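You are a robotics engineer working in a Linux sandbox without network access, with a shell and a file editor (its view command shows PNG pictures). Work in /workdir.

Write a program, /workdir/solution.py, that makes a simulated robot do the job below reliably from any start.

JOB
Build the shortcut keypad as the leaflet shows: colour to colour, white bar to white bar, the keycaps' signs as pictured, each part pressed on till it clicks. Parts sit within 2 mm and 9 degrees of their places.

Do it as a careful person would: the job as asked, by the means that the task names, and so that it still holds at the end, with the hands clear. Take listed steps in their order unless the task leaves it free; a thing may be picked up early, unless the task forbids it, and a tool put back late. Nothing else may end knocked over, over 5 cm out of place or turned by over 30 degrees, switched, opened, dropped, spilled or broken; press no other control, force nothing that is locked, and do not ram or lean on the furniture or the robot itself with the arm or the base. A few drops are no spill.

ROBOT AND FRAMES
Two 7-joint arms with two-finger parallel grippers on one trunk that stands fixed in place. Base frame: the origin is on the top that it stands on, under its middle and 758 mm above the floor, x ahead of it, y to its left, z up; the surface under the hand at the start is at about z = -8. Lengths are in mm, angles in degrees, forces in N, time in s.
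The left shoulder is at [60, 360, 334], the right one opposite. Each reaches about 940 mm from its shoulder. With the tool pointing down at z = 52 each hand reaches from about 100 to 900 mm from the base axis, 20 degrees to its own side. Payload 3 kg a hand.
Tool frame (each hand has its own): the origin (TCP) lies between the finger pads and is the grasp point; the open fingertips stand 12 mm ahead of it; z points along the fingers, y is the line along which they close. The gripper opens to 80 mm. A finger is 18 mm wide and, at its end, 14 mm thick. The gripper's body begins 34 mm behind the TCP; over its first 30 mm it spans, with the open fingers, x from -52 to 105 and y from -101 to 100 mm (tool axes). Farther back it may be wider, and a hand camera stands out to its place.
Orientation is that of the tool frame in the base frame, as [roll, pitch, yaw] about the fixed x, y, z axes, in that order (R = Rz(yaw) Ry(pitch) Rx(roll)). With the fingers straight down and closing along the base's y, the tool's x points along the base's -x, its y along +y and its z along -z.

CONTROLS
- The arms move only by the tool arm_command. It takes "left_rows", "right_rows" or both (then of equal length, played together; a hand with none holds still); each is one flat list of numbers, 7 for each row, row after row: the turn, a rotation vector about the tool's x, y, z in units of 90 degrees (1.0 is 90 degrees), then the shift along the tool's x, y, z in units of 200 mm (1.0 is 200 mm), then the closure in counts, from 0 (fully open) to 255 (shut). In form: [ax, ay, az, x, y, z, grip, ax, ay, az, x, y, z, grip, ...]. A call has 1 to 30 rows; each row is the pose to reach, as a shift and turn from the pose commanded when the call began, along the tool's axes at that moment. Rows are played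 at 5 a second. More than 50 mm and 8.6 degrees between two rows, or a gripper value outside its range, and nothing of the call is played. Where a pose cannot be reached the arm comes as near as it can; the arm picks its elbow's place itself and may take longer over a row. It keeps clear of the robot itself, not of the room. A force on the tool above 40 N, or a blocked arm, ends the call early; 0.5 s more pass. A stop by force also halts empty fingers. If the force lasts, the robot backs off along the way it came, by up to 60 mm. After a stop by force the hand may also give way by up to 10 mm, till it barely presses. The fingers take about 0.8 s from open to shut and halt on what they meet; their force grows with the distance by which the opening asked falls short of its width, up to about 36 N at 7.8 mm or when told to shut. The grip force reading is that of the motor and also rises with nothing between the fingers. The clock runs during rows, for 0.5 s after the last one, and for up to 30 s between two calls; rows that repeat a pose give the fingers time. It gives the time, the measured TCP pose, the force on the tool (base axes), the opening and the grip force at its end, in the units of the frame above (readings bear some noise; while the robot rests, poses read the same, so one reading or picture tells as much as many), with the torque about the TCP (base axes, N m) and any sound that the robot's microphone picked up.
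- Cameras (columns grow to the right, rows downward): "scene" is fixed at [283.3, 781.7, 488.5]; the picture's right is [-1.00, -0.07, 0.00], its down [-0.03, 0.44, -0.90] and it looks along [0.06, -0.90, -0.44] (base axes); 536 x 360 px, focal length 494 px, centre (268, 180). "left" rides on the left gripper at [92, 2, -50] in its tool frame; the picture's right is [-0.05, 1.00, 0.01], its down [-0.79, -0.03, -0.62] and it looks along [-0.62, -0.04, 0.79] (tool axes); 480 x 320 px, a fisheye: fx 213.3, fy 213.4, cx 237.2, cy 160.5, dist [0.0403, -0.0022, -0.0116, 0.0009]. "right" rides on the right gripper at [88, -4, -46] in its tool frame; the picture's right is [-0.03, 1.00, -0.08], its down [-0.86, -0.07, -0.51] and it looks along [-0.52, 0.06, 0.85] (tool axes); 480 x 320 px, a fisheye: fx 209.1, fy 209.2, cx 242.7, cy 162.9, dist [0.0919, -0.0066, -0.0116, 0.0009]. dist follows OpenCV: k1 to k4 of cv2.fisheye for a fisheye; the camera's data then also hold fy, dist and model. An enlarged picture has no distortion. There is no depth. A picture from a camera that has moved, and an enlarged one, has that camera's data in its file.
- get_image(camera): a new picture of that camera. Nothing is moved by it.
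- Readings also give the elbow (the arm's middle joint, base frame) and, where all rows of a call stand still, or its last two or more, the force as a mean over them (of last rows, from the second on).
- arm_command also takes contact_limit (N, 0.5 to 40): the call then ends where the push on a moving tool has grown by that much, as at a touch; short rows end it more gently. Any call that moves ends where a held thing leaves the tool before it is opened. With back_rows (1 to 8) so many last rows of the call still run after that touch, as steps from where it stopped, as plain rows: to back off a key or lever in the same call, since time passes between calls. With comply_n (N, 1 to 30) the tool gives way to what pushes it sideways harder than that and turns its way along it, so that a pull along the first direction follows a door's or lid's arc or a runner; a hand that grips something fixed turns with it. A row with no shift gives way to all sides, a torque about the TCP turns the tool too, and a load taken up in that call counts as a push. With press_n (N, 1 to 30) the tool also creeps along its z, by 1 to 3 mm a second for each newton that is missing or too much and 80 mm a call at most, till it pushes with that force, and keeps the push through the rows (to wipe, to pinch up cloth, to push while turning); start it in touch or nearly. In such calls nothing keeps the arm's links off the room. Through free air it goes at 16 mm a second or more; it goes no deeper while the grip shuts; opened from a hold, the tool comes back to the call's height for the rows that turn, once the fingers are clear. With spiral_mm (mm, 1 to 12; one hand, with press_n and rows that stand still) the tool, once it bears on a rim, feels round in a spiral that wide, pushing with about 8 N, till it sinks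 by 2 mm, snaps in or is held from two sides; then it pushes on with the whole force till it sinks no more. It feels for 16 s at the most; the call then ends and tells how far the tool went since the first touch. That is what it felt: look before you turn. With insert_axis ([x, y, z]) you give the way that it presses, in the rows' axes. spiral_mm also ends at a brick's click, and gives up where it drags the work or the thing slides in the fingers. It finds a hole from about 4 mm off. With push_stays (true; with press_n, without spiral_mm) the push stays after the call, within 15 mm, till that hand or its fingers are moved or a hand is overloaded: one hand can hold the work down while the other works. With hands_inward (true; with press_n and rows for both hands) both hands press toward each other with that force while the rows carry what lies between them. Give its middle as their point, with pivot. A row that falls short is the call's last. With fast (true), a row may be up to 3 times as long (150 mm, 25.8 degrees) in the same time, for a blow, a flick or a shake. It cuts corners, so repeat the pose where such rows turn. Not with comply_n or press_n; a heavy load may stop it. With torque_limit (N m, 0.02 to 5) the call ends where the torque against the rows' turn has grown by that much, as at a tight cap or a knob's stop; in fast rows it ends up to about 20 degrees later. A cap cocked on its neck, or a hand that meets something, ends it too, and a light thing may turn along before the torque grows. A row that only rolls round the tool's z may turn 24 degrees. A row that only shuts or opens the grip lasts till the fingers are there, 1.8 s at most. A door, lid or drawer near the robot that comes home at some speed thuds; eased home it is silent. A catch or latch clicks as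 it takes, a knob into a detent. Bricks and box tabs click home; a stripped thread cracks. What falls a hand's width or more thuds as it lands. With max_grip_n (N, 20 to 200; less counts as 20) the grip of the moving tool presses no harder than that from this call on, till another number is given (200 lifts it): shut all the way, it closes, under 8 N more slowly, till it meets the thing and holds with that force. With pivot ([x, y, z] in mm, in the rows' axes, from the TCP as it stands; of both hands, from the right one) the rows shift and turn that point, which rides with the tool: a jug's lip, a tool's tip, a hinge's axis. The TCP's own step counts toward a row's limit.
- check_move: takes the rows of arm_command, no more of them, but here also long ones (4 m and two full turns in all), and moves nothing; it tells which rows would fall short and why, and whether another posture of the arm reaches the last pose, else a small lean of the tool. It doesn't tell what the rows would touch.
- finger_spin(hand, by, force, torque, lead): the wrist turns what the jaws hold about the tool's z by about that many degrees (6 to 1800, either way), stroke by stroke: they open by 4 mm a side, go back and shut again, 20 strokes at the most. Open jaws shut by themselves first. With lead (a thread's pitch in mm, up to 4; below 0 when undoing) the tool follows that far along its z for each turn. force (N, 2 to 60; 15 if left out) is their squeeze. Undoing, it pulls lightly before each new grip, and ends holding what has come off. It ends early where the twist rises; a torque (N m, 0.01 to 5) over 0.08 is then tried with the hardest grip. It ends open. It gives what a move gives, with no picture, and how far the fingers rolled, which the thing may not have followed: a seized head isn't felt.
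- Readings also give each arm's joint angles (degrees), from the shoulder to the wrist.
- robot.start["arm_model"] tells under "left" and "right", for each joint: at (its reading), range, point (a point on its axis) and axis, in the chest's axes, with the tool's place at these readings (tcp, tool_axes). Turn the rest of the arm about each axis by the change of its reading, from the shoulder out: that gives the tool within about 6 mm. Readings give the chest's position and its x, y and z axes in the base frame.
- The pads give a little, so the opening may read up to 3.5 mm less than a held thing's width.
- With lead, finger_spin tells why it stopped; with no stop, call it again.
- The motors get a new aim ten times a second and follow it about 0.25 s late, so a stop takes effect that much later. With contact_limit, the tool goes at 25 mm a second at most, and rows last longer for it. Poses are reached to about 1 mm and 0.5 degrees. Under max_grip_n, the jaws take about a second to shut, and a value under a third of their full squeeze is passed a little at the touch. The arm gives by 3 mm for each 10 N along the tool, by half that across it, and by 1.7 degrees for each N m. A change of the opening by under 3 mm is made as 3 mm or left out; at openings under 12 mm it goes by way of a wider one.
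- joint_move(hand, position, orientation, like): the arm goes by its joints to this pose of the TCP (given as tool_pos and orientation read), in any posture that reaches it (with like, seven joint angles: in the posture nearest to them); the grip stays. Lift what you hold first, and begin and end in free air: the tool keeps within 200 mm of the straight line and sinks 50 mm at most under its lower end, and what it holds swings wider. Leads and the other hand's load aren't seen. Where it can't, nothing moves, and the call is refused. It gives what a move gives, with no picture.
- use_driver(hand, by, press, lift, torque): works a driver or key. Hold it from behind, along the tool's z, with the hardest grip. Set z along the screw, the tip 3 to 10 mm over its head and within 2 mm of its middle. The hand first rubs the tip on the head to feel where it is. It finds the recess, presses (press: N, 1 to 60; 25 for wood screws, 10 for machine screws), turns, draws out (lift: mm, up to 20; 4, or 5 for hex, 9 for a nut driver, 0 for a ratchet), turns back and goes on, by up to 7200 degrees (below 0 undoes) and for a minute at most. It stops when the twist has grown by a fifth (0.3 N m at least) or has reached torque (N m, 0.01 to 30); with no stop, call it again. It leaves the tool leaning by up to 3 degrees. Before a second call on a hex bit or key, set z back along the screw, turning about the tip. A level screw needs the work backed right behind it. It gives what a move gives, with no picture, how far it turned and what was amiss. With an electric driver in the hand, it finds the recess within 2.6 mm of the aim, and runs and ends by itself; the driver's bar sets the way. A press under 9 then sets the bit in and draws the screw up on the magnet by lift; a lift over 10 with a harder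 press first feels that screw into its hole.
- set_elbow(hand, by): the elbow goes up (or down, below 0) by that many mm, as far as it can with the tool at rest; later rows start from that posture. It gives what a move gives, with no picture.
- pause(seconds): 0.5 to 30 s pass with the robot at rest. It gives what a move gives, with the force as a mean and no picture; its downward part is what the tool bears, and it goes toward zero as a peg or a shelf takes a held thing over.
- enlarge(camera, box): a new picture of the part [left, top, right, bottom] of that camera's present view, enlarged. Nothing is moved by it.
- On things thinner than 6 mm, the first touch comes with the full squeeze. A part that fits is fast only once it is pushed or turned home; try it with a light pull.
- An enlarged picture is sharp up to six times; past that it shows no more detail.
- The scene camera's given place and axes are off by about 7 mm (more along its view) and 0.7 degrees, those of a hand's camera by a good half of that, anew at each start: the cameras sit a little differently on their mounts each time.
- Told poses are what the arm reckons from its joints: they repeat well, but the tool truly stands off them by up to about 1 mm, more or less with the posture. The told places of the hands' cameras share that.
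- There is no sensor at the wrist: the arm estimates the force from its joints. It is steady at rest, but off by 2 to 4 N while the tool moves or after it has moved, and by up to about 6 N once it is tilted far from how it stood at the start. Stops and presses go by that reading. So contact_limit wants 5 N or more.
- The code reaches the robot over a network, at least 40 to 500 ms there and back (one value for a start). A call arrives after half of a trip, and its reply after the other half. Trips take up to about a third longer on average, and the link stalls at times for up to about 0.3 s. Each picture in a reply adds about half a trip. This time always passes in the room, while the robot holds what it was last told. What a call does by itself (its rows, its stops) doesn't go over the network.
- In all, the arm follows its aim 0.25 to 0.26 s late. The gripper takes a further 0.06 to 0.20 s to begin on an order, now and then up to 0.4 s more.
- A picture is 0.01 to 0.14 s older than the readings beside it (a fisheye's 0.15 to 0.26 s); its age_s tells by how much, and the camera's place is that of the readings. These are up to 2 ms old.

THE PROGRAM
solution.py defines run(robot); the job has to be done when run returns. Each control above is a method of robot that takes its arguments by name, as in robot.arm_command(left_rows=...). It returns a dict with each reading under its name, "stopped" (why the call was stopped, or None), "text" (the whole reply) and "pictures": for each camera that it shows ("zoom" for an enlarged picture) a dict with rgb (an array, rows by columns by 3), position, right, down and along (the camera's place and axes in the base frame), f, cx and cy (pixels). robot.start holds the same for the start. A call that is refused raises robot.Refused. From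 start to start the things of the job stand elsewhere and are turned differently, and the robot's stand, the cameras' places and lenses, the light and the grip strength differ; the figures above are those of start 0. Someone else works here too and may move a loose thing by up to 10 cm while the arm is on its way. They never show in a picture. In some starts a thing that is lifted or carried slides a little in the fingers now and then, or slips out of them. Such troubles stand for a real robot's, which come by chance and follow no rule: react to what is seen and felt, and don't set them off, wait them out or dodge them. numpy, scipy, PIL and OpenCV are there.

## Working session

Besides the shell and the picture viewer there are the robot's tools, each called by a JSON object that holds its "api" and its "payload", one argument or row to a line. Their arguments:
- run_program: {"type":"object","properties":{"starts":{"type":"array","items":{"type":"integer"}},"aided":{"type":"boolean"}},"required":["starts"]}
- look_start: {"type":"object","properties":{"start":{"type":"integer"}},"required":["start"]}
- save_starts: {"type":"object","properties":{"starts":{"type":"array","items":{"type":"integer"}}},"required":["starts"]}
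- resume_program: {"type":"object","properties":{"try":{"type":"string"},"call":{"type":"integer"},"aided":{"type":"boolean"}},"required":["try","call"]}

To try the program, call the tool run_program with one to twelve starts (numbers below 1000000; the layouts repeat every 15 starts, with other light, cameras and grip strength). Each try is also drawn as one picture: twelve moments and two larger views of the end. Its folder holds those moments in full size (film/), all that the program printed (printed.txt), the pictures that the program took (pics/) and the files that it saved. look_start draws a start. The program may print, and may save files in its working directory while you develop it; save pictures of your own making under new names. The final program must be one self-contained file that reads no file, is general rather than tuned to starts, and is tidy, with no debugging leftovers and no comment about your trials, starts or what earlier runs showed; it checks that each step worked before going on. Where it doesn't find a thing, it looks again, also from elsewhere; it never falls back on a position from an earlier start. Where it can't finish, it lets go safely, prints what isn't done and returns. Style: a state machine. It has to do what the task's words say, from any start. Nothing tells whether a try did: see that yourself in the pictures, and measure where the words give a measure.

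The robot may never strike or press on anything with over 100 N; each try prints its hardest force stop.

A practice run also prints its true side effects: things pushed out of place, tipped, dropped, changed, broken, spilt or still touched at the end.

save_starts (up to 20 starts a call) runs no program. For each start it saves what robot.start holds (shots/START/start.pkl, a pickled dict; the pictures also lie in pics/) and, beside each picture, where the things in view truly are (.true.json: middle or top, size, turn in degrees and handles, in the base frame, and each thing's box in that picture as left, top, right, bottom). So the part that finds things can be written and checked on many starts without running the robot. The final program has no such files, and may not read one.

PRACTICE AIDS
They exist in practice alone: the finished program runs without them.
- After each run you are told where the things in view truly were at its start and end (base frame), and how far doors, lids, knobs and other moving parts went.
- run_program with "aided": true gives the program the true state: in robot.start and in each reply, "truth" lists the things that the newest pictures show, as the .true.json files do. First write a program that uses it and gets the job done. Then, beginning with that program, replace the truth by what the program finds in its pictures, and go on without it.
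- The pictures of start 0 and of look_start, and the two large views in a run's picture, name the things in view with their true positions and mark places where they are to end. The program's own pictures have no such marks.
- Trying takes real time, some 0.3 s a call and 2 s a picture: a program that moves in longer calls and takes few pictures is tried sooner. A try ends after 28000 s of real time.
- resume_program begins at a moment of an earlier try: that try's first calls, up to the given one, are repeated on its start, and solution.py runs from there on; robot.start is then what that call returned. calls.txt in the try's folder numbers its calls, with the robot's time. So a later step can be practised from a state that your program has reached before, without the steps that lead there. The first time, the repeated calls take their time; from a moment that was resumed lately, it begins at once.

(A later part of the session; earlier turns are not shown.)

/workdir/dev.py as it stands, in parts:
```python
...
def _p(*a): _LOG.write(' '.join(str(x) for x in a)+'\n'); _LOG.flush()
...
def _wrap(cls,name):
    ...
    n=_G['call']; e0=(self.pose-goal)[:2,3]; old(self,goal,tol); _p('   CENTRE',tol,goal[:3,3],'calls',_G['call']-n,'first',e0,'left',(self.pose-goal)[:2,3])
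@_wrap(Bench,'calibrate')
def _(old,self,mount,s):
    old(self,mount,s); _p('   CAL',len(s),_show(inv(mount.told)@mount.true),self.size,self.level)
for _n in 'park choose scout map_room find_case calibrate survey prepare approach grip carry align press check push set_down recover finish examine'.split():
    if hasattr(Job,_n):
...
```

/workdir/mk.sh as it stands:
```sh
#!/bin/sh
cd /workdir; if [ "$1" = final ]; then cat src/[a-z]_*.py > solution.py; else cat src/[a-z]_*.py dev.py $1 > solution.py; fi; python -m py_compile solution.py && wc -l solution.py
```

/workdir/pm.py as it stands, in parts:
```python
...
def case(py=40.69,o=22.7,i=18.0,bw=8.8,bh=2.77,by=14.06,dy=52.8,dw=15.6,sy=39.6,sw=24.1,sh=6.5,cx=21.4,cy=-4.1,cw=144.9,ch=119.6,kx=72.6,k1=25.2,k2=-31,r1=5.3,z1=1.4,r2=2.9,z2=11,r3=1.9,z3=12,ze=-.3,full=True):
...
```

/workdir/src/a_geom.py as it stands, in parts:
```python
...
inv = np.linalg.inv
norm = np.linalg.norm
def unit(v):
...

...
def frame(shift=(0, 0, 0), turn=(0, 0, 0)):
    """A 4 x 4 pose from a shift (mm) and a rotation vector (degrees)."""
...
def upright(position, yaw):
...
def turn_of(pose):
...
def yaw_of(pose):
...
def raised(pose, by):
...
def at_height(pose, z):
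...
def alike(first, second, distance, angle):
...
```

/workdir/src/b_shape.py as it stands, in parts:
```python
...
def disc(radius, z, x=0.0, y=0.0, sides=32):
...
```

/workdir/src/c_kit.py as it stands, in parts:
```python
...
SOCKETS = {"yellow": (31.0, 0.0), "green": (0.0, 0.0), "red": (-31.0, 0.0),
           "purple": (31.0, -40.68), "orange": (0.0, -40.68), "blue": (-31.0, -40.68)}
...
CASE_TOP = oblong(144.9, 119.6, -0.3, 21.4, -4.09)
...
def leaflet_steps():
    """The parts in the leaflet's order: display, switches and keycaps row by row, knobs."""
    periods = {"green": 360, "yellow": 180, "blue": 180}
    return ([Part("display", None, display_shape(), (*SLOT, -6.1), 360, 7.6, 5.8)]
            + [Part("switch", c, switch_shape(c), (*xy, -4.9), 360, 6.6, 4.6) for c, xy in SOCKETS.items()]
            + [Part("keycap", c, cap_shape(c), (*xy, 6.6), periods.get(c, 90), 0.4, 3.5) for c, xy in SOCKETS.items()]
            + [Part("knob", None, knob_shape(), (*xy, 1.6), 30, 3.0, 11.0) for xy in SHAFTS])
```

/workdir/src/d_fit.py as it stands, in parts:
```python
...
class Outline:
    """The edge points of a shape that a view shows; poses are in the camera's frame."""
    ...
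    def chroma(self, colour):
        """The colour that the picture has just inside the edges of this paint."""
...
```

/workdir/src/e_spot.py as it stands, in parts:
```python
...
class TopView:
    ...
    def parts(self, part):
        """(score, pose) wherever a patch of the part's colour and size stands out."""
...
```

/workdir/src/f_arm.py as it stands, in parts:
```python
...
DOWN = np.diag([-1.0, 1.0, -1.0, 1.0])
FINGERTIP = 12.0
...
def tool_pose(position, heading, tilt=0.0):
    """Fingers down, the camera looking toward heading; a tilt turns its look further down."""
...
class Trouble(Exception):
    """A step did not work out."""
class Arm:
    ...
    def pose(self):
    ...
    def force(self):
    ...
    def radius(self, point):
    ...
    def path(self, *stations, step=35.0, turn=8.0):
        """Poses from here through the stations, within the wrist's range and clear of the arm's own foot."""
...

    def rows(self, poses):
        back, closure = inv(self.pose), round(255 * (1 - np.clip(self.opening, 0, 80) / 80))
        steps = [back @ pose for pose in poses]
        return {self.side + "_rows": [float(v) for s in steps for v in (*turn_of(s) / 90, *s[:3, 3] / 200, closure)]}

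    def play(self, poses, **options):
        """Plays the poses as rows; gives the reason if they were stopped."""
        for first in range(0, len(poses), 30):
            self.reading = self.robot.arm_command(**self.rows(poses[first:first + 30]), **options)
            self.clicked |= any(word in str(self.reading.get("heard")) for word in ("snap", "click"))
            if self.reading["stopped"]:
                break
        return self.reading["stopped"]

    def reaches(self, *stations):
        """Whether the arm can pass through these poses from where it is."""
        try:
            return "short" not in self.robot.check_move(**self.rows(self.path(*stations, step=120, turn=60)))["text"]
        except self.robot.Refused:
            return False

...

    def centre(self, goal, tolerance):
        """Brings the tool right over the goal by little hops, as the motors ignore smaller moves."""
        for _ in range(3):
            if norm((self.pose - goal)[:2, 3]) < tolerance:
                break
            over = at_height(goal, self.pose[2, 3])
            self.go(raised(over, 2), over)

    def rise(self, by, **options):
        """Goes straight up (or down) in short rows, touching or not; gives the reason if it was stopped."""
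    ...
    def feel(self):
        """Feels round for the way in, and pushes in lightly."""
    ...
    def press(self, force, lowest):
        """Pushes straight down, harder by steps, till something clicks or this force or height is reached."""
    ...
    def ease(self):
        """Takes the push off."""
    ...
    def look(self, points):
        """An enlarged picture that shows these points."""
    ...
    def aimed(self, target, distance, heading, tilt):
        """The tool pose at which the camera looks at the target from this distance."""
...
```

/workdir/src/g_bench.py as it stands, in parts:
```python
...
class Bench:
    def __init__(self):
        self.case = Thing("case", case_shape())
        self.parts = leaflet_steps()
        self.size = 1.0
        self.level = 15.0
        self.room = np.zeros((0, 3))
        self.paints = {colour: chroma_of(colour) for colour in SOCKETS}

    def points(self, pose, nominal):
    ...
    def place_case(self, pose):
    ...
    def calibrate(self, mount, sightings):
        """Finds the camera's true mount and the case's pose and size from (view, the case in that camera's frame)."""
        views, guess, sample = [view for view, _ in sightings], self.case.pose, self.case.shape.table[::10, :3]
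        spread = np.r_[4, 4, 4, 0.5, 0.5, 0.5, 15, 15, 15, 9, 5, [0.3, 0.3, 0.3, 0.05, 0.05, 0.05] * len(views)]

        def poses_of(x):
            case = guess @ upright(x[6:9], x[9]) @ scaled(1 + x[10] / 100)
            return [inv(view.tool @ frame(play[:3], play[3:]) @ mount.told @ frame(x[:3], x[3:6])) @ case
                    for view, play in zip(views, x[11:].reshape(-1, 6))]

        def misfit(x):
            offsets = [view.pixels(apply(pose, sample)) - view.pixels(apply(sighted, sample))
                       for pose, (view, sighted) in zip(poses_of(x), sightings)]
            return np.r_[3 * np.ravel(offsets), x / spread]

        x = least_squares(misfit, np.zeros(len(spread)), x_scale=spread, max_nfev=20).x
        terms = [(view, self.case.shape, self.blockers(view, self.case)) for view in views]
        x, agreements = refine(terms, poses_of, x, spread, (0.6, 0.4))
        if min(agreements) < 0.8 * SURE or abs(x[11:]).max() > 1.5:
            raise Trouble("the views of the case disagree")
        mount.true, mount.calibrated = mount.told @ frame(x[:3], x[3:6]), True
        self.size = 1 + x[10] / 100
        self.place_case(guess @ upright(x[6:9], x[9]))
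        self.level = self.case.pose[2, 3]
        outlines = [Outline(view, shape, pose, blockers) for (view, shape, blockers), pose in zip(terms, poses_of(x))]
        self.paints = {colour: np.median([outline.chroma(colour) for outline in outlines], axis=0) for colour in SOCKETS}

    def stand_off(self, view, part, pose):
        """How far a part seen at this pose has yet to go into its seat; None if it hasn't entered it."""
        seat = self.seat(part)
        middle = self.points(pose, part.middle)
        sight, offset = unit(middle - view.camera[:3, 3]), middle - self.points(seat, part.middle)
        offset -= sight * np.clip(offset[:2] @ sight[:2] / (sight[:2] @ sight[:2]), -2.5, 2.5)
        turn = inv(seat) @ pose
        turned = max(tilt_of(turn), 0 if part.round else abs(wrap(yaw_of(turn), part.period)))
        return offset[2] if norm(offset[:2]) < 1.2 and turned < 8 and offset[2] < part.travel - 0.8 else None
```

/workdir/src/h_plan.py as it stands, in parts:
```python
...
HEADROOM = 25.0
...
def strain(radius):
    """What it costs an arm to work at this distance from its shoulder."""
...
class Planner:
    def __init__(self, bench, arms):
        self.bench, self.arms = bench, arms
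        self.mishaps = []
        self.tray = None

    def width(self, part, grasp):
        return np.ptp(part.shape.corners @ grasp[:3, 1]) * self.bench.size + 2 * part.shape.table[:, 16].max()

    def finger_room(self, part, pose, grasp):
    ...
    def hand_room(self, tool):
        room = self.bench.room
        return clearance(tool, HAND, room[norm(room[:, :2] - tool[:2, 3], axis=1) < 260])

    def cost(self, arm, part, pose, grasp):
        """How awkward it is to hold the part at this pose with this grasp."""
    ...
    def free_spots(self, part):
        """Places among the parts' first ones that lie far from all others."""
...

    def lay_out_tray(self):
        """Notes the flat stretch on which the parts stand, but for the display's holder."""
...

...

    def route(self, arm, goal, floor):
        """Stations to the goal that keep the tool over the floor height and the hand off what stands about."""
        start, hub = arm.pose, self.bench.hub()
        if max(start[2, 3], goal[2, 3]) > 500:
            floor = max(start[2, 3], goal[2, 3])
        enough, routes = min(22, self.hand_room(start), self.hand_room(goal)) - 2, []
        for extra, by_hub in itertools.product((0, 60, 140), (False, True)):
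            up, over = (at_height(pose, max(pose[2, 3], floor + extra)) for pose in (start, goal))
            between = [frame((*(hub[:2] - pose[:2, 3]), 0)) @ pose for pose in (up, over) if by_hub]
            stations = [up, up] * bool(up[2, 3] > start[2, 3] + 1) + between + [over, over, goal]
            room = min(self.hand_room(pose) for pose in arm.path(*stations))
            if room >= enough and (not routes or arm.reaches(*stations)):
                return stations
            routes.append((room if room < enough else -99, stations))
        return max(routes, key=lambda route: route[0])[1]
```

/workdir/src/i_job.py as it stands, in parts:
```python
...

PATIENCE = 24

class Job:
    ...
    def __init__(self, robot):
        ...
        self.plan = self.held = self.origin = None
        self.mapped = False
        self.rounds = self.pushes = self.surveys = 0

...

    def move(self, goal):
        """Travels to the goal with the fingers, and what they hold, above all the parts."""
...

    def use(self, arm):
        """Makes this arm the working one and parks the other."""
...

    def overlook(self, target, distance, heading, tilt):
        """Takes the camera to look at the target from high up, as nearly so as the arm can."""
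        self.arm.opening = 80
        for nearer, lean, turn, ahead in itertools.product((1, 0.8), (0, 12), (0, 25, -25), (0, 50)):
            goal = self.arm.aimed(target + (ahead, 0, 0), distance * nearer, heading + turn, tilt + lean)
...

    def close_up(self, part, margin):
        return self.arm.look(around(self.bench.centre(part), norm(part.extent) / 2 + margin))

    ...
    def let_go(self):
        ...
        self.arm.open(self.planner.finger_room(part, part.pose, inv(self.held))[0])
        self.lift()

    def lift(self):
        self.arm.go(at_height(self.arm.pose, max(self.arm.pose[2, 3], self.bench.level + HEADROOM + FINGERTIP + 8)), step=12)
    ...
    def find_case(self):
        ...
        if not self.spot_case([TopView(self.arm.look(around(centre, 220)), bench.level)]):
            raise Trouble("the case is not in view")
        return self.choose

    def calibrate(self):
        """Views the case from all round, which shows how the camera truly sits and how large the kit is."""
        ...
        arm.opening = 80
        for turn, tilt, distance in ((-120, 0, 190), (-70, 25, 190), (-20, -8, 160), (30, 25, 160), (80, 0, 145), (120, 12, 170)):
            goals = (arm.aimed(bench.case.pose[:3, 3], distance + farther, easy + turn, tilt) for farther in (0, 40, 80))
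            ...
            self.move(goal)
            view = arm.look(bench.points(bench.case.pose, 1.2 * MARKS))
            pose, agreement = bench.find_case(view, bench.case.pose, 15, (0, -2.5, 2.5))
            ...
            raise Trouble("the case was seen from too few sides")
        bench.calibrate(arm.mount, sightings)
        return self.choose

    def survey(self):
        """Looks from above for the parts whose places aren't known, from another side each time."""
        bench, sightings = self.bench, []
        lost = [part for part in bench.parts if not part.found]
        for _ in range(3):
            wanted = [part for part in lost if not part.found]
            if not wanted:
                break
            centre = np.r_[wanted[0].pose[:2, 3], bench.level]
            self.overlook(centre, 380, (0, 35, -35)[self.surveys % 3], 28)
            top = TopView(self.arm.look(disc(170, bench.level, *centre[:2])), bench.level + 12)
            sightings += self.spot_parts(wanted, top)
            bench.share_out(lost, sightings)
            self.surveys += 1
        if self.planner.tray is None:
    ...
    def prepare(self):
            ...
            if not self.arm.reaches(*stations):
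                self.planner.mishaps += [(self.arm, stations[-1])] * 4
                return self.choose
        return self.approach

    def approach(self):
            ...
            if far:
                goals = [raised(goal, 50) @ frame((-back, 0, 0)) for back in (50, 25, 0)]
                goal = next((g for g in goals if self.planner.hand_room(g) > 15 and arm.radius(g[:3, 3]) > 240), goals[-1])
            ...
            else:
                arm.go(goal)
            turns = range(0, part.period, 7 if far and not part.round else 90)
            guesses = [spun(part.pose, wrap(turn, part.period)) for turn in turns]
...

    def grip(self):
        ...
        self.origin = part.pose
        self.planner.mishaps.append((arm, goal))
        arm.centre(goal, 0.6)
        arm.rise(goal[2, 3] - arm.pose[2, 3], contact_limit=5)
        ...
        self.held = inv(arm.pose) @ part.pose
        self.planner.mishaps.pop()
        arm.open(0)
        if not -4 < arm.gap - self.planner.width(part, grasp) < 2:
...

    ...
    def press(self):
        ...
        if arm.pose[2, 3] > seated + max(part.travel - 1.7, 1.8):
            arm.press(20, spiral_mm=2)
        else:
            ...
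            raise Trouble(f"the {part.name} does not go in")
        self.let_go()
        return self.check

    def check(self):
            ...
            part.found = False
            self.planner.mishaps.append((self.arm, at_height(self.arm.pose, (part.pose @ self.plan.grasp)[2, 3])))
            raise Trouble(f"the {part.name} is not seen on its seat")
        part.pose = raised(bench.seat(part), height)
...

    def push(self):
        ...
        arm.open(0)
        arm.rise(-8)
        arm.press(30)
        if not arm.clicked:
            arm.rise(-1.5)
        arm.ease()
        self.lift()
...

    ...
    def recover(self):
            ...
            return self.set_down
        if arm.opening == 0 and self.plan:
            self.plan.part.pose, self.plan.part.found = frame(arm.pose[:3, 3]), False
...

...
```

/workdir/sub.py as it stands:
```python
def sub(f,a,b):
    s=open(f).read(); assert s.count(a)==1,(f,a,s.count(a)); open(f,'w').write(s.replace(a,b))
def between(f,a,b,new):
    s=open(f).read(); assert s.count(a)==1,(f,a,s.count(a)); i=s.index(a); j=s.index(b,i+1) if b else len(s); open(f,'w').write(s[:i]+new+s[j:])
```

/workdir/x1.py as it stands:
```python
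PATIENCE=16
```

```bash
cd /workdir && cat > e.py <<'EOF'
from sub import *
between('src/i_job.py','''            arm.press(20, spiral_mm=2)''','''        self.let_go()''','''            arm.feel()
        else:
            arm.rise(seated - 1.5 - arm.pose[2, 3])
        if not arm.clicked and arm.holding and arm.pose[2, 3] > seated + part.travel - 1:
            arm.ease()
            raise Trouble(f"the {part.name} does not go in")
        arm.press(30, seated - 1.2)
''')
sub('src/i_job.py','''        arm.rise(-8)
        arm.press(30)
        if not arm.clicked:
            arm.rise(-1.5)
''','''        arm.clicked = False
        arm.rise(-10)
        arm.press(34, arm.pose[2, 3] - part.travel)
''')
sub('src/c_kit.py','(*xy, 1.6), 30, 3.0, 11.0)','(*xy, 2.45), 30, 3.0, 10.3)')
sub('src/i_job.py','PATIENCE = 24','PATIENCE = 40')
sub('src/i_job.py','''        self.planner.mishaps.append((arm, goal))
''','')
sub('src/i_job.py','''        self.planner.mishaps.pop()
''','')
sub('src/i_job.py','''            self.planner.mishaps.append((self.arm, at_height(self.arm.pose, (part.pose @ self.plan.grasp)[2, 3])))
''','')
sub('src/i_job.py','''                self.planner.mishaps += [(self.arm, stations[-1])] * 4
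                return self.choose
''','''                self.planner.mishaps += [(self.arm, stations[-1])] * 4
                return self.choose
        self.attempt = [(self.arm, pick)]
''')
sub('src/i_job.py','''        self.mapped = False
''','''        self.attempt = []
        self.mapped = False
''')
sub('src/h_plan.py','''        room = self.bench.room
''','''        room = np.vstack([self.bench.room, self.body])
''')
sub('src/h_plan.py','''        self.tray = None

''','''        self.tray = None
        self.body = np.vstack([disc(85, z, *arm.shoulder, 20) for arm in arms for z in range(40, 400, 40)]
                              + [disc(50, z, 10, 0, 12) for z in (40, 80)])

''')
between('src/h_plan.py','    def route(',None,'''    def route(self, arm, goal, floor):
        """Stations to the goal that keep the tool over the floor height and the hand off what stands about."""
        start, hub = arm.pose, self.bench.hub()
        enough, routes = min(22, self.hand_room(start), self.hand_room(goal)) - 2, []
        for extra, by_hub in itertools.product((0, 60, 140, 300), (False, True)):
            up, over = (at_height(pose, max(pose[2, 3], floor + extra)) for pose in (start, goal))
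            between = [frame((*(hub[:2] - pose[:2, 3]), 0)) @ pose for pose in (up, over) if by_hub]
            stations = [up, up] * bool(up[2, 3] > start[2, 3] + 1) + between + [over, over, goal]
            room = min(self.hand_room(pose) for pose in arm.path(*stations))
            if room >= enough and arm.reaches(*stations):
                return stations
            if min(enough, 0) < room < enough:
                routes.append((room, stations))
        return next((stations for _, stations in sorted(routes, key=lambda r: -r[0]) if arm.reaches(*stations)), None)
''')
between('src/f_arm.py','    def rows(','    def play(','''    def rows(self, poses):
        back, closure = inv(self.pose), round(255 * (1 - np.clip(self.opening, 0, 80) / 80))
        numbers, last = [], np.zeros(3)
        for step in back @ np.array(poses):
            turn = turn_of(step)
            last = min(turn, turn - 360 * unit(turn), key=lambda either: norm(either - last))
            numbers += [float(v) for v in (*last / 90, *step[:3, 3] / 200, closure)]
        return {self.side + "_rows": numbers}

''')
between('src/f_arm.py','''        try:
            return "short"''','    def centre(','''        poses = self.path(*stations)
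        try:
            return "short" not in self.robot.check_move(**self.rows(poses[::-(len(poses) // 30 + 1)][::-1]))["text"]
        except self.robot.Refused:
            return False

    def go(self, *stations, step=35.0, slack=4):
        """Moves through free air by way of these poses and settles at the last, within slack mm and degrees."""
        stopped = self.play(self.path(*stations, stations[-1], step=step))
        if stopped:
            raise Trouble(stopped)
        if not alike(self.pose, stations[-1], slack, slack):
            raise Trouble("the arm fell short of its pose")

''')
between('src/i_job.py','    def move(self','    def use(','''    def move(self, goal, slack=4):
        """Travels to the goal with the fingers, and what they hold, above all the parts."""
        below = self.held[2, 3] if self.arm.holding else FINGERTIP
        floor = 450 if self.arm.pose[2, 3] > 600 else self.bench.level + HEADROOM + below
        stations = self.planner.route(self.arm, goal, floor)
        if not stations:
            raise Trouble("no way leads there")
        self.arm.go(*stations, slack=slack)

    def view_from(self, goals):
        """Travels to the first of these poses that is free and in reach; tells whether there was one."""
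        goal = next((goal for goal in goals if self.planner.hand_room(goal) > 20 and self.arm.reaches(goal)), None)
        if goal is not None:
            self.move(goal, slack=45)
        return goal is not None

''')
between('src/i_job.py','''        self.arm.opening = 80
        for nearer''','    def close_up','''        if not self.arm.holding:
            self.arm.opening = 80
        choices = itertools.product((0, 25, -25), (0, 50, 100), (0, 12), (0, 60, -80))
        if not self.view_from(self.arm.aimed(target + (ahead, 0, 0), distance + farther, heading + turn, tilt + lean)
                              for turn, ahead, lean, farther in choices):
            raise Trouble("no view from above is in reach")

''')
between('src/i_job.py','''        for turn, tilt, distance in ((-120''','''            view = arm.look(bench.points(bench.case.pose, 1.2''','''        for turn, tilt, distance in ((-120, 0, 250), (-70, 0, 150), (-20, 25, 270), (25, 15, 160), (75, 0, 150), (120, 0, 220)):
            if not self.view_from(arm.aimed(bench.case.pose[:3, 3], away, easy + turn, lean)
                                  for away, lean in ((distance, tilt), (150, 0), (250, 0), (330, 15))):
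                continue
''')
sub('src/i_job.py','''        bench.calibrate(arm.mount, sightings)
        return self.choose
''','''        bench.calibrate(arm.mount, sightings)
        return self.choose if bench.touched else self.touch

    def touch(self):
        """Feels the height of the case's top, which the pictures give only to a millimetre."""
        arm, bench = self.arm, self.bench
        spots = sorted(bench.points(bench.case.pose, [(0, -18, 21), (0, 25, 21)]), key=lambda spot: strain(arm.radius(spot)))
        heading, arm.opening = yaw_of(arm.pose @ DOWN), 0
        if self.view_from(tool_pose(spot, heading - turn) for turn in (0, 60, 120, 180) for spot in spots):
            arm.rise(-14, contact_limit=7)
            error = arm.pose[2, 3] - FINGERTIP - CASE_TOP[0, 2] - bench.level
            if abs(error) < 3:
                bench.correct_height(arm.mount, error)
            self.lift()
        bench.touched = True
        return self.choose
''')
sub('src/g_bench.py','''        self.room = np.zeros((0, 3))
''','''        self.touched = False
        self.room = np.zeros((0, 3))
''')
between('src/g_bench.py','''        self.level = self.case.pose[2, 3]''','    def stand_off','''        outlines = [Outline(view, shape, pose, blockers) for (view, shape, blockers), pose in zip(terms, poses_of(x))]
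        if self.touched:
            felt, self.level = self.level, self.case.pose[2, 3]
            self.correct_height(mount, felt - self.level)
        else:
            self.level = self.case.pose[2, 3]
            self.paints = {colour: np.median([outline.chroma(colour) for outline in outlines], 0) for colour in SOCKETS}

    def correct_height(self, mount, error):
        mount.true = raised(mount.true, -error)
        self.level += error
        self.place_case(raised(self.case.pose, error))

''')
between('src/i_job.py','''                goals = [raised(goal, 50) @''','''            else:
                arm.go(goal)''','''                if not self.view_from(raised(goal, 50) @ frame((-back, 0, 0)) for back in (50, 25, 0)):
                    self.move(raised(goal, 10))
''')
between('src/i_job.py','''        self.lift()
        if arm.holding:
            self.plan = self.plan._replace''','''        if arm.opening == 0 and self.plan''','''        self.planner.mishaps, self.attempt = self.planner.mishaps + self.attempt, []
        self.lift()
        if arm.holding:
            if not self.bench.case.found and self.rounds < PATIENCE / 2:
                return self.find_case
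            if self.plan.rest is None:
                self.plan = self.plan._replace(rest=self.planner.resting_place(arm, self.plan.part, inv(self.held), self.origin))
            return self.set_down
''')
sub('src/i_job.py','''            raise Trouble("the case is not in view")
        return self.choose''','''            raise Trouble("the case is not in view")
        return self.carry if self.arm.holding else self.choose''')
sub('src/h_plan.py','''    def lay_out_tray(''','''    def resting_place(self, arm, part, grasp, origin):
        rests = [upright(spot, yaw_of(origin) + yaw) for spot in self.free_spots(part)[:3] for yaw in range(0, 360, 45)]
        return min(rests, key=lambda rest: round(self.cost(arm, part, rest, grasp)))

    def lay_out_tray(''')
sub('dev.py','recover finish examine','recover finish touch examine')
sub('dev.py',"@_wrap(Bench,'calibrate')","""@_wrap(Bench,'correct_height')
def _(old,self,m,e): old(self,m,e); _p('   TOUCH',round(e,2),round(self.level,2))
@_wrap(Bench,'calibrate')""")
EOF
python e.py && ./mk.sh x1.py
```

```text
1566 solution.py
```

```bash
cd /workdir && cat > e.py <<'EOF'
from sub import *
sub('src/i_job.py','''            arm.rise(-14, contact_limit=7)
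            error = arm.pose[2, 3] - FINGERTIP - CASE_TOP[0, 2] - bench.level
            if abs(error) < 3:
''','''            expected, unloaded = bench.level + CASE_TOP[0, 2] + FINGERTIP, arm.force[2]
            arm.rise(expected - 3 - arm.pose[2, 3])
            error = arm.pose[2, 3] - expected
            if abs(error) < 3 and arm.force[2] > unloaded + 2:
''')
EOF
python e.py && ./mk.sh x1.py && cat > sm.sh <<'EOF'
#!/bin/bash
# one-line-ish summary per run folder
for d in "$@"; do echo "--- $d"; grep -hE "CAL|TOUCH" $d/log.txt | sed -e 's/  */ /g' | cut -c1-70 | tr '\n' ' '; echo
echo -n " cost:"; grep PLAN $d/log.txt | awk '{printf " %s",$3}'; echo
echo -n " stand:"; grep STAND $d/log.txt | sed -e 's/\[.*//' | awk '{printf " %s",$NF}'; echo " | spirals $(grep -c spiral_mm $d/log.txt) snaps $(grep -c 'heard: snap' $d/log.txt) short $(grep -c 'check:' $d/log.txt)"
grep -hE "passed its limit|left the tool|thud" $d/log.txt | sed -e 's/  */ /g' | cut -c1-190 | head -5
done
EOF
chmod +x sm.sh
```

```text
1567 solution.py
```

{"api": "run_program", "payload": {
  "starts": [15,16,18,19]
}}

```text
start 15: the program crashed; ended at 70 s after 48 calls; force stops 0; side effects: none; picture: runs/021_start15/film.png
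truly, at the start (base frame, mm): keypad case middle [241.0, 143.0, 8.0], turned -107.0 degrees; red key switch middle [150.0, -74.0, 23.0], turned -109.0 degrees; red keycap middle [281.0, -14.0, 21.0], turned -119.0 degrees; green key switch middle [193.0, -131.0, 23.0], turned 162.0 degrees; green keycap middle [155.0, -26.0, 21.0], turned -110.0 degrees; yellow key switch middle [260.0, -55.0, 23.0], turned 73.0 degrees; yellow keycap middle [202.0, -90.0, 21.0], turned -6.0 degrees; blue key switch middle [132.0, -131.0, 23.0], turned 36.0 degrees; blue keycap middle [236.0, -111.0, 21.0], turned -83.0 degrees; orange key switch middle [168.0, 9.0, 23.0], turned 7.0 degrees; orange keycap middle [206.0, -48.0, 21.0], turned -53.0 degrees; purple key switch middle [223.0, -13.0, 23.0], turned 19.0 degrees; purple keycap middle [251.0, -152.0, 21.0], turned -170.0 degrees; volume knob middle [132.0, -166.0, 23.0], turned 83.0 degrees; volume knob middle [176.0, -199.0, 23.0], turned -13.0 degrees; display middle [242.0, -206.0, 22.0], turned 84.0 degrees
truly, at the end (base frame, mm): keypad case middle [241.0, 143.0, 8.0], turned -107.0 degrees; red key switch middle [150.0, -74.0, 23.0], turned -109.0 degrees; red keycap middle [281.0, -14.0, 21.0], turned -119.0 degrees; green key switch middle [193.0, -131.0, 23.0], turned 162.0 degrees; green keycap middle [155.0, -26.0, 21.0], turned -110.0 degrees; yellow key switch middle [260.0, -55.0, 23.0], turned 73.0 degrees; yellow keycap middle [202.0, -90.0, 21.0], turned -6.0 degrees; blue key switch middle [132.0, -131.0, 23.0], turned 36.0 degrees; blue keycap middle [236.0, -111.0, 21.0], turned -83.0 degrees; orange key switch middle [168.0, 9.0, 23.0], turned 7.0 degrees; orange keycap middle [206.0, -48.0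, 21.0], turned -53.0 degrees; purple key switch middle [223.0, -13.0, 23.0], turned 19.0 degrees; purple keycap middle [251.0, -152.0, 21.0], turned -170.0 degrees; volume knob middle [132.0, -166.0, 23.0], turned 83.0 degrees; volume knob middle [176.0, -199.0, 23.0], turned -13.0 degrees; display middle [242.0, -206.0, 22.0], turned 84.0 degrees
['calibrate'] pics 14 real 48
Traceback (most recent call last):
  File "solution.py", line 1564, in run
    try: Job(_Spy(robot)).run()
         ~~~~~~~~~~~~~~~~~~~~^^
  File "solution.py", line 1072, in run
    state = state()
  File "solution.py", line 1503, in new
    def new(self,*a,**k): return f(old,self,*a,**k)
                                 ~^^^^^^^^^^^^^^^^^
  File "solution.py", line 1546, in _
    r=old(self)
  File "solution.py", line 1275, in touch
    if self.view_from(tool_pose(spot, heading - turn) for turn in (0, 60, 120, 180) for spot in spots):
       ~~~~~~~~~~~~~~^^^^^^^^^^^^^^^^^^^^^^^^^^^^^^^^^^^^^^^^^^^^^^^^^^^^^^^^^^^^^^^^^^^^^^^^^^^^^^^^^
  File "solution.py", line 1095, in view_from
    self.move(goal, slack=45)
    ~~~~~~~~~^^^^^^^^^^^^^^^^
  File "solution.py", line 1084, in move
    below = self.held[2, 3] if self.arm.holding else FINGERTIP
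            ~~~~~~~~~^^^^^^
TypeError: 'NoneType' object is not subscriptable

start 16: the program crashed; ended at 54 s after 49 calls; force stops 0; side effects: none; picture: runs/021_start16/film.png
truly, at the start (base frame, mm): keypad case middle [321.0, -156.0, 6.0], turned 20.0 degrees; red key switch middle [341.0, -360.0, 21.0], turned 16.0 degrees; red keycap middle [396.0, -362.0, 19.0], turned -97.0 degrees; green key switch middle [354.0, -411.0, 21.0], turned -8.0 degrees; green keycap middle [343.0, -321.0, 19.0], turned 154.0 degrees; yellow key switch middle [385.0, -315.0, 21.0], turned 143.0 degrees; yellow keycap middle [332.0, -452.0, 19.0], turned 9.0 degrees; blue key switch middle [415.0, -388.0, 21.0], turned 40.0 degrees; blue keycap middle [432.0, -417.0, 19.0], turned 1.0 degrees; orange key switch middle [382.0, -431.0, 21.0], turned 39.0 degrees; orange keycap middle [289.0, -376.0, 19.0], turned -13.0 degrees; purple key switch middle [285.0, -345.0, 21.0], turned 8.0 degrees; purple keycap middle [319.0, -399.0, 19.0], turned -16.0 degrees; volume knob middle [316.0, -510.0, 21.0], turned 77.0 degrees; volume knob middle [394.0, -488.0, 21.0], turned 37.0 degrees; display middle [432.0, -472.0, 21.0], turned 107.0 degrees
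truly, at the end (base frame, mm): keypad case middle [321.0, -156.0, 6.0], turned 20.0 degrees; red key switch middle [341.0, -360.0, 21.0], turned 16.0 degrees; red keycap middle [396.0, -362.0, 19.0], turned -97.0 degrees; green key switch middle [354.0, -411.0, 21.0], turned -8.0 degrees; green keycap middle [343.0, -321.0, 19.0], turned 154.0 degrees; yellow key switch middle [385.0, -315.0, 21.0], turned 143.0 degrees; yellow keycap middle [332.0, -452.0, 19.0], turned 9.0 degrees; blue key switch middle [415.0, -388.0, 21.0], turned 40.0 degrees; blue keycap middle [432.0, -417.0, 19.0], turned 1.0 degrees; orange key switch middle [382.0, -431.0, 21.0], turned 39.0 degrees; orange keycap middle [289.0, -376.0, 19.0], turned -13.0 degrees; purple key switch middle [285.0, -345.0, 21.0], turned 8.0 degrees; purple keycap middle [319.0, -399.0, 19.0], turned -16.0 degrees; volume knob middle [316.0, -510.0, 21.0], turned 77.0 degrees; volume knob middle [394.0, -488.0, 21.0], turned 37.0 degrees; display middle [432.0, -472.0, 21.0], turned 107.0 degrees
['calibrate'] pics 14 real 43
Traceback (most recent call last):
  File "solution.py", line 1564, in run
    try: Job(_Spy(robot)).run()
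         ~~~~~~~~~~~~~~~~~~~~^^
  File "solution.py", line 1072, in run
    state = state()
  File "solution.py", line 1503, in new
    def new(self,*a,**k): return f(old,self,*a,**k)
                                 ~^^^^^^^^^^^^^^^^^
  File "solution.py", line 1546, in _
    r=old(self)
  File "solution.py", line 1275, in touch
    if self.view_from(tool_pose(spot, heading - turn) for turn in (0, 60, 120, 180) for spot in spots):
       ~~~~~~~~~~~~~~^^^^^^^^^^^^^^^^^^^^^^^^^^^^^^^^^^^^^^^^^^^^^^^^^^^^^^^^^^^^^^^^^^^^^^^^^^^^^^^^^
  File "solution.py", line 1095, in view_from
    self.move(goal, slack=45)
    ~~~~~~~~~^^^^^^^^^^^^^^^^
  File "solution.py", line 1084, in move
    below = self.held[2, 3] if self.arm.holding else FINGERTIP
            ~~~~~~~~~^^^^^^
TypeError: 'NoneType' object is not subscriptable

start 18: the program crashed; ended at 55 s after 54 calls; force stops 0; side effects: none; picture: runs/021_start18/film.png
truly, at the start (base frame, mm): keypad case middle [260.0, -185.0, 9.0], turned 100.0 degrees; red key switch middle [308.0, -315.0, 24.0], turned 5.0 degrees; red keycap middle [418.0, -397.0, 22.0], turned -143.0 degrees; green key switch middle [371.0, -310.0, 24.0], turned 130.0 degrees; green keycap middle [451.0, -412.0, 22.0], turned -77.0 degrees; yellow key switch middle [335.0, -412.0, 24.0], turned -157.0 degrees; yellow keycap middle [430.0, -291.0, 22.0], turned 135.0 degrees; blue key switch middle [325.0, -371.0, 24.0], turned -46.0 degrees; blue keycap middle [386.0, -432.0, 22.0], turned 132.0 degrees; orange key switch middle [332.0, -442.0, 24.0], turned 86.0 degrees; orange keycap middle [370.0, -344.0, 22.0], turned 88.0 degrees; purple key switch middle [434.0, -343.0, 24.0], turned -159.0 degrees; purple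 keycap middle [379.0, -376.0, 22.0], turned 100.0 degrees; volume knob middle [339.0, -476.0, 24.0], turned -39.0 degrees; volume knob middle [405.0, -480.0, 24.0], turned -166.0 degrees; display middle [447.0, -469.0, 23.0], turned 100.0 degrees
truly, at the end (base frame, mm): keypad case middle [260.0, -185.0, 9.0], turned 100.0 degrees; red key switch middle [308.0, -315.0, 24.0], turned 5.0 degrees; red keycap middle [418.0, -397.0, 22.0], turned -143.0 degrees; green key switch middle [371.0, -310.0, 24.0], turned 130.0 degrees; green keycap middle [451.0, -412.0, 22.0], turned -77.0 degrees; yellow key switch middle [335.0, -412.0, 24.0], turned -157.0 degrees; yellow keycap middle [430.0, -291.0, 22.0], turned 135.0 degrees; blue key switch middle [325.0, -371.0, 24.0], turned -46.0 degrees; blue keycap middle [386.0, -432.0, 22.0], turned 132.0 degrees; orange key switch middle [332.0, -442.0, 24.0], turned 86.0 degrees; orange keycap middle [370.0, -344.0, 22.0], turned 88.0 degrees; purple key switch middle [434.0, -343.0, 24.0], turned -159.0 degrees; purple keycap middle [379.0, -376.0, 22.0], turned 100.0 degrees; volume knob middle [339.0, -476.0, 24.0], turned -39.0 degrees; volume knob middle [405.0, -480.0, 24.0], turned -166.0 degrees; display middle [447.0, -469.0, 23.0], turned 100.0 degrees
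['calibrate'] pics 15 real 45
Traceback (most recent call last):
  File "solution.py", line 1564, in run
    try: Job(_Spy(robot)).run()
         ~~~~~~~~~~~~~~~~~~~~^^
  File "solution.py", line 1072, in run
    state = state()
  File "solution.py", line 1503, in new
    def new(self,*a,**k): return f(old,self,*a,**k)
                                 ~^^^^^^^^^^^^^^^^^
  File "solution.py", line 1546, in _
    r=old(self)
  File "solution.py", line 1275, in touch
    if self.view_from(tool_pose(spot, heading - turn) for turn in (0, 60, 120, 180) for spot in spots):
       ~~~~~~~~~~~~~~^^^^^^^^^^^^^^^^^^^^^^^^^^^^^^^^^^^^^^^^^^^^^^^^^^^^^^^^^^^^^^^^^^^^^^^^^^^^^^^^^
  File "solution.py", line 1095, in view_from
    self.move(goal, slack=45)
    ~~~~~~~~~^^^^^^^^^^^^^^^^
  File "solution.py", line 1084, in move
    below = self.held[2, 3] if self.arm.holding else FINGERTIP
            ~~~~~~~~~^^^^^^
TypeError: 'NoneType' object is not subscriptable

start 19: the program crashed; ended at 52 s after 49 calls; force stops 0; side effects: none; picture: runs/021_start19/film.png
truly, at the start (base frame, mm): keypad case middle [246.0, 77.0, 16.0], turned -30.0 degrees; red key switch middle [337.0, -120.0, 30.0], turned 121.0 degrees; red keycap middle [229.0, -126.0, 28.0], turned -67.0 degrees; green key switch middle [242.0, -164.0, 30.0], turned -176.0 degrees; green keycap middle [241.0, -203.0, 28.0], turned -124.0 degrees; yellow key switch middle [279.0, -119.0, 30.0], turned -158.0 degrees; yellow keycap middle [322.0, -154.0, 28.0], turned 65.0 degrees; blue key switch middle [322.0, -210.0, 30.0], turned -85.0 degrees; blue keycap middle [269.0, -72.0, 28.0], turned 61.0 degrees; orange key switch middle [336.0, -86.0, 30.0], turned 22.0 degrees; orange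 keycap middle [273.0, -157.0, 28.0], turned -115.0 degrees; purple key switch middle [274.0, -213.0, 30.0], turned 179.0 degrees; purple keycap middle [226.0, -74.0, 28.0], turned -91.0 degrees; volume knob middle [217.0, -259.0, 31.0], turned 32.0 degrees; volume knob middle [301.0, -244.0, 31.0], turned 48.0 degrees; display middle [346.0, -249.0, 30.0], turned 92.0 degrees
truly, at the end (base frame, mm): keypad case middle [246.0, 77.0, 16.0], turned -30.0 degrees; red key switch middle [337.0, -120.0, 30.0], turned 121.0 degrees; red keycap middle [229.0, -126.0, 28.0], turned -67.0 degrees; green key switch middle [242.0, -164.0, 30.0], turned -176.0 degrees; green keycap middle [241.0, -203.0, 28.0], turned -124.0 degrees; yellow key switch middle [279.0, -119.0, 30.0], turned -158.0 degrees; yellow keycap middle [322.0, -154.0, 28.0], turned 65.0 degrees; blue key switch middle [322.0, -210.0, 30.0], turned -85.0 degrees; blue keycap middle [269.0, -72.0, 28.0], turned 61.0 degrees; orange key switch middle [336.0, -86.0, 30.0], turned 22.0 degrees; orange keycap middle [273.0, -157.0, 28.0], turned -115.0 degrees; purple key switch middle [274.0, -213.0, 30.0], turned 179.0 degrees; purple keycap middle [226.0, -74.0, 28.0], turned -91.0 degrees; volume knob middle [217.0, -259.0, 31.0], turned 32.0 degrees; volume knob middle [301.0, -244.0, 31.0], turned 48.0 degrees; display middle [346.0, -249.0, 30.0], turned 92.0 degrees
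['calibrate'] pics 14 real 40
Traceback (most recent call last):
  File "solution.py", line 1564, in run
    try: Job(_Spy(robot)).run()
         ~~~~~~~~~~~~~~~~~~~~^^
  File "solution.py", line 1072, in run
    state = state()
  File "solution.py", line 1503, in new
    def new(self,*a,**k): return f(old,self,*a,**k)
                                 ~^^^^^^^^^^^^^^^^^
  File "solution.py", line 1546, in _
    r=old(self)
  File "solution.py", line 1275, in touch
    if self.view_from(tool_pose(spot, heading - turn) for turn in (0, 60, 120, 180) for spot in spots):
       ~~~~~~~~~~~~~~^^^^^^^^^^^^^^^^^^^^^^^^^^^^^^^^^^^^^^^^^^^^^^^^^^^^^^^^^^^^^^^^^^^^^^^^^^^^^^^^^
  File "solution.py", line 1095, in view_from
    self.move(goal, slack=45)
    ~~~~~~~~~^^^^^^^^^^^^^^^^
  File "solution.py", line 1084, in move
    below = self.held[2, 3] if self.arm.holding else FINGERTIP
            ~~~~~~~~~^^^^^^
TypeError: 'NoneType' object is not subscriptable
```

```bash
cd /workdir && ./sm.sh runs/021*
```

```text
--- runs/021_start15
 CAL 6 [0.36 2.22 5.43][ 0. -0. -0.2] 1.0101107559336815 10.9658491696 
 cost:
 stand: | spirals 0 snaps 0 short 0
--- runs/021_start16
 CAL 6 [ -2.25 2.17 -10.17][-0.1 0. 0. ] 0.9923760214938706 9.33039607 
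 cost:
 stand: | spirals 0 snaps 0 short 0
--- runs/021_start18
 CAL 6 [ 0.13 -2.36 -3.45][ 0. -0.2 0.2] 1.0038433718940913 11.4598236 
 cost:
 stand: | spirals 0 snaps 0 short 4
--- runs/021_start19
 CAL 6 [ 3.27 -2.25 -6.35][ 0.6 -0.1 0.1] 0.9893417670677206 19.110413 
 cost:
 stand: | spirals 0 snaps 0 short 0
```

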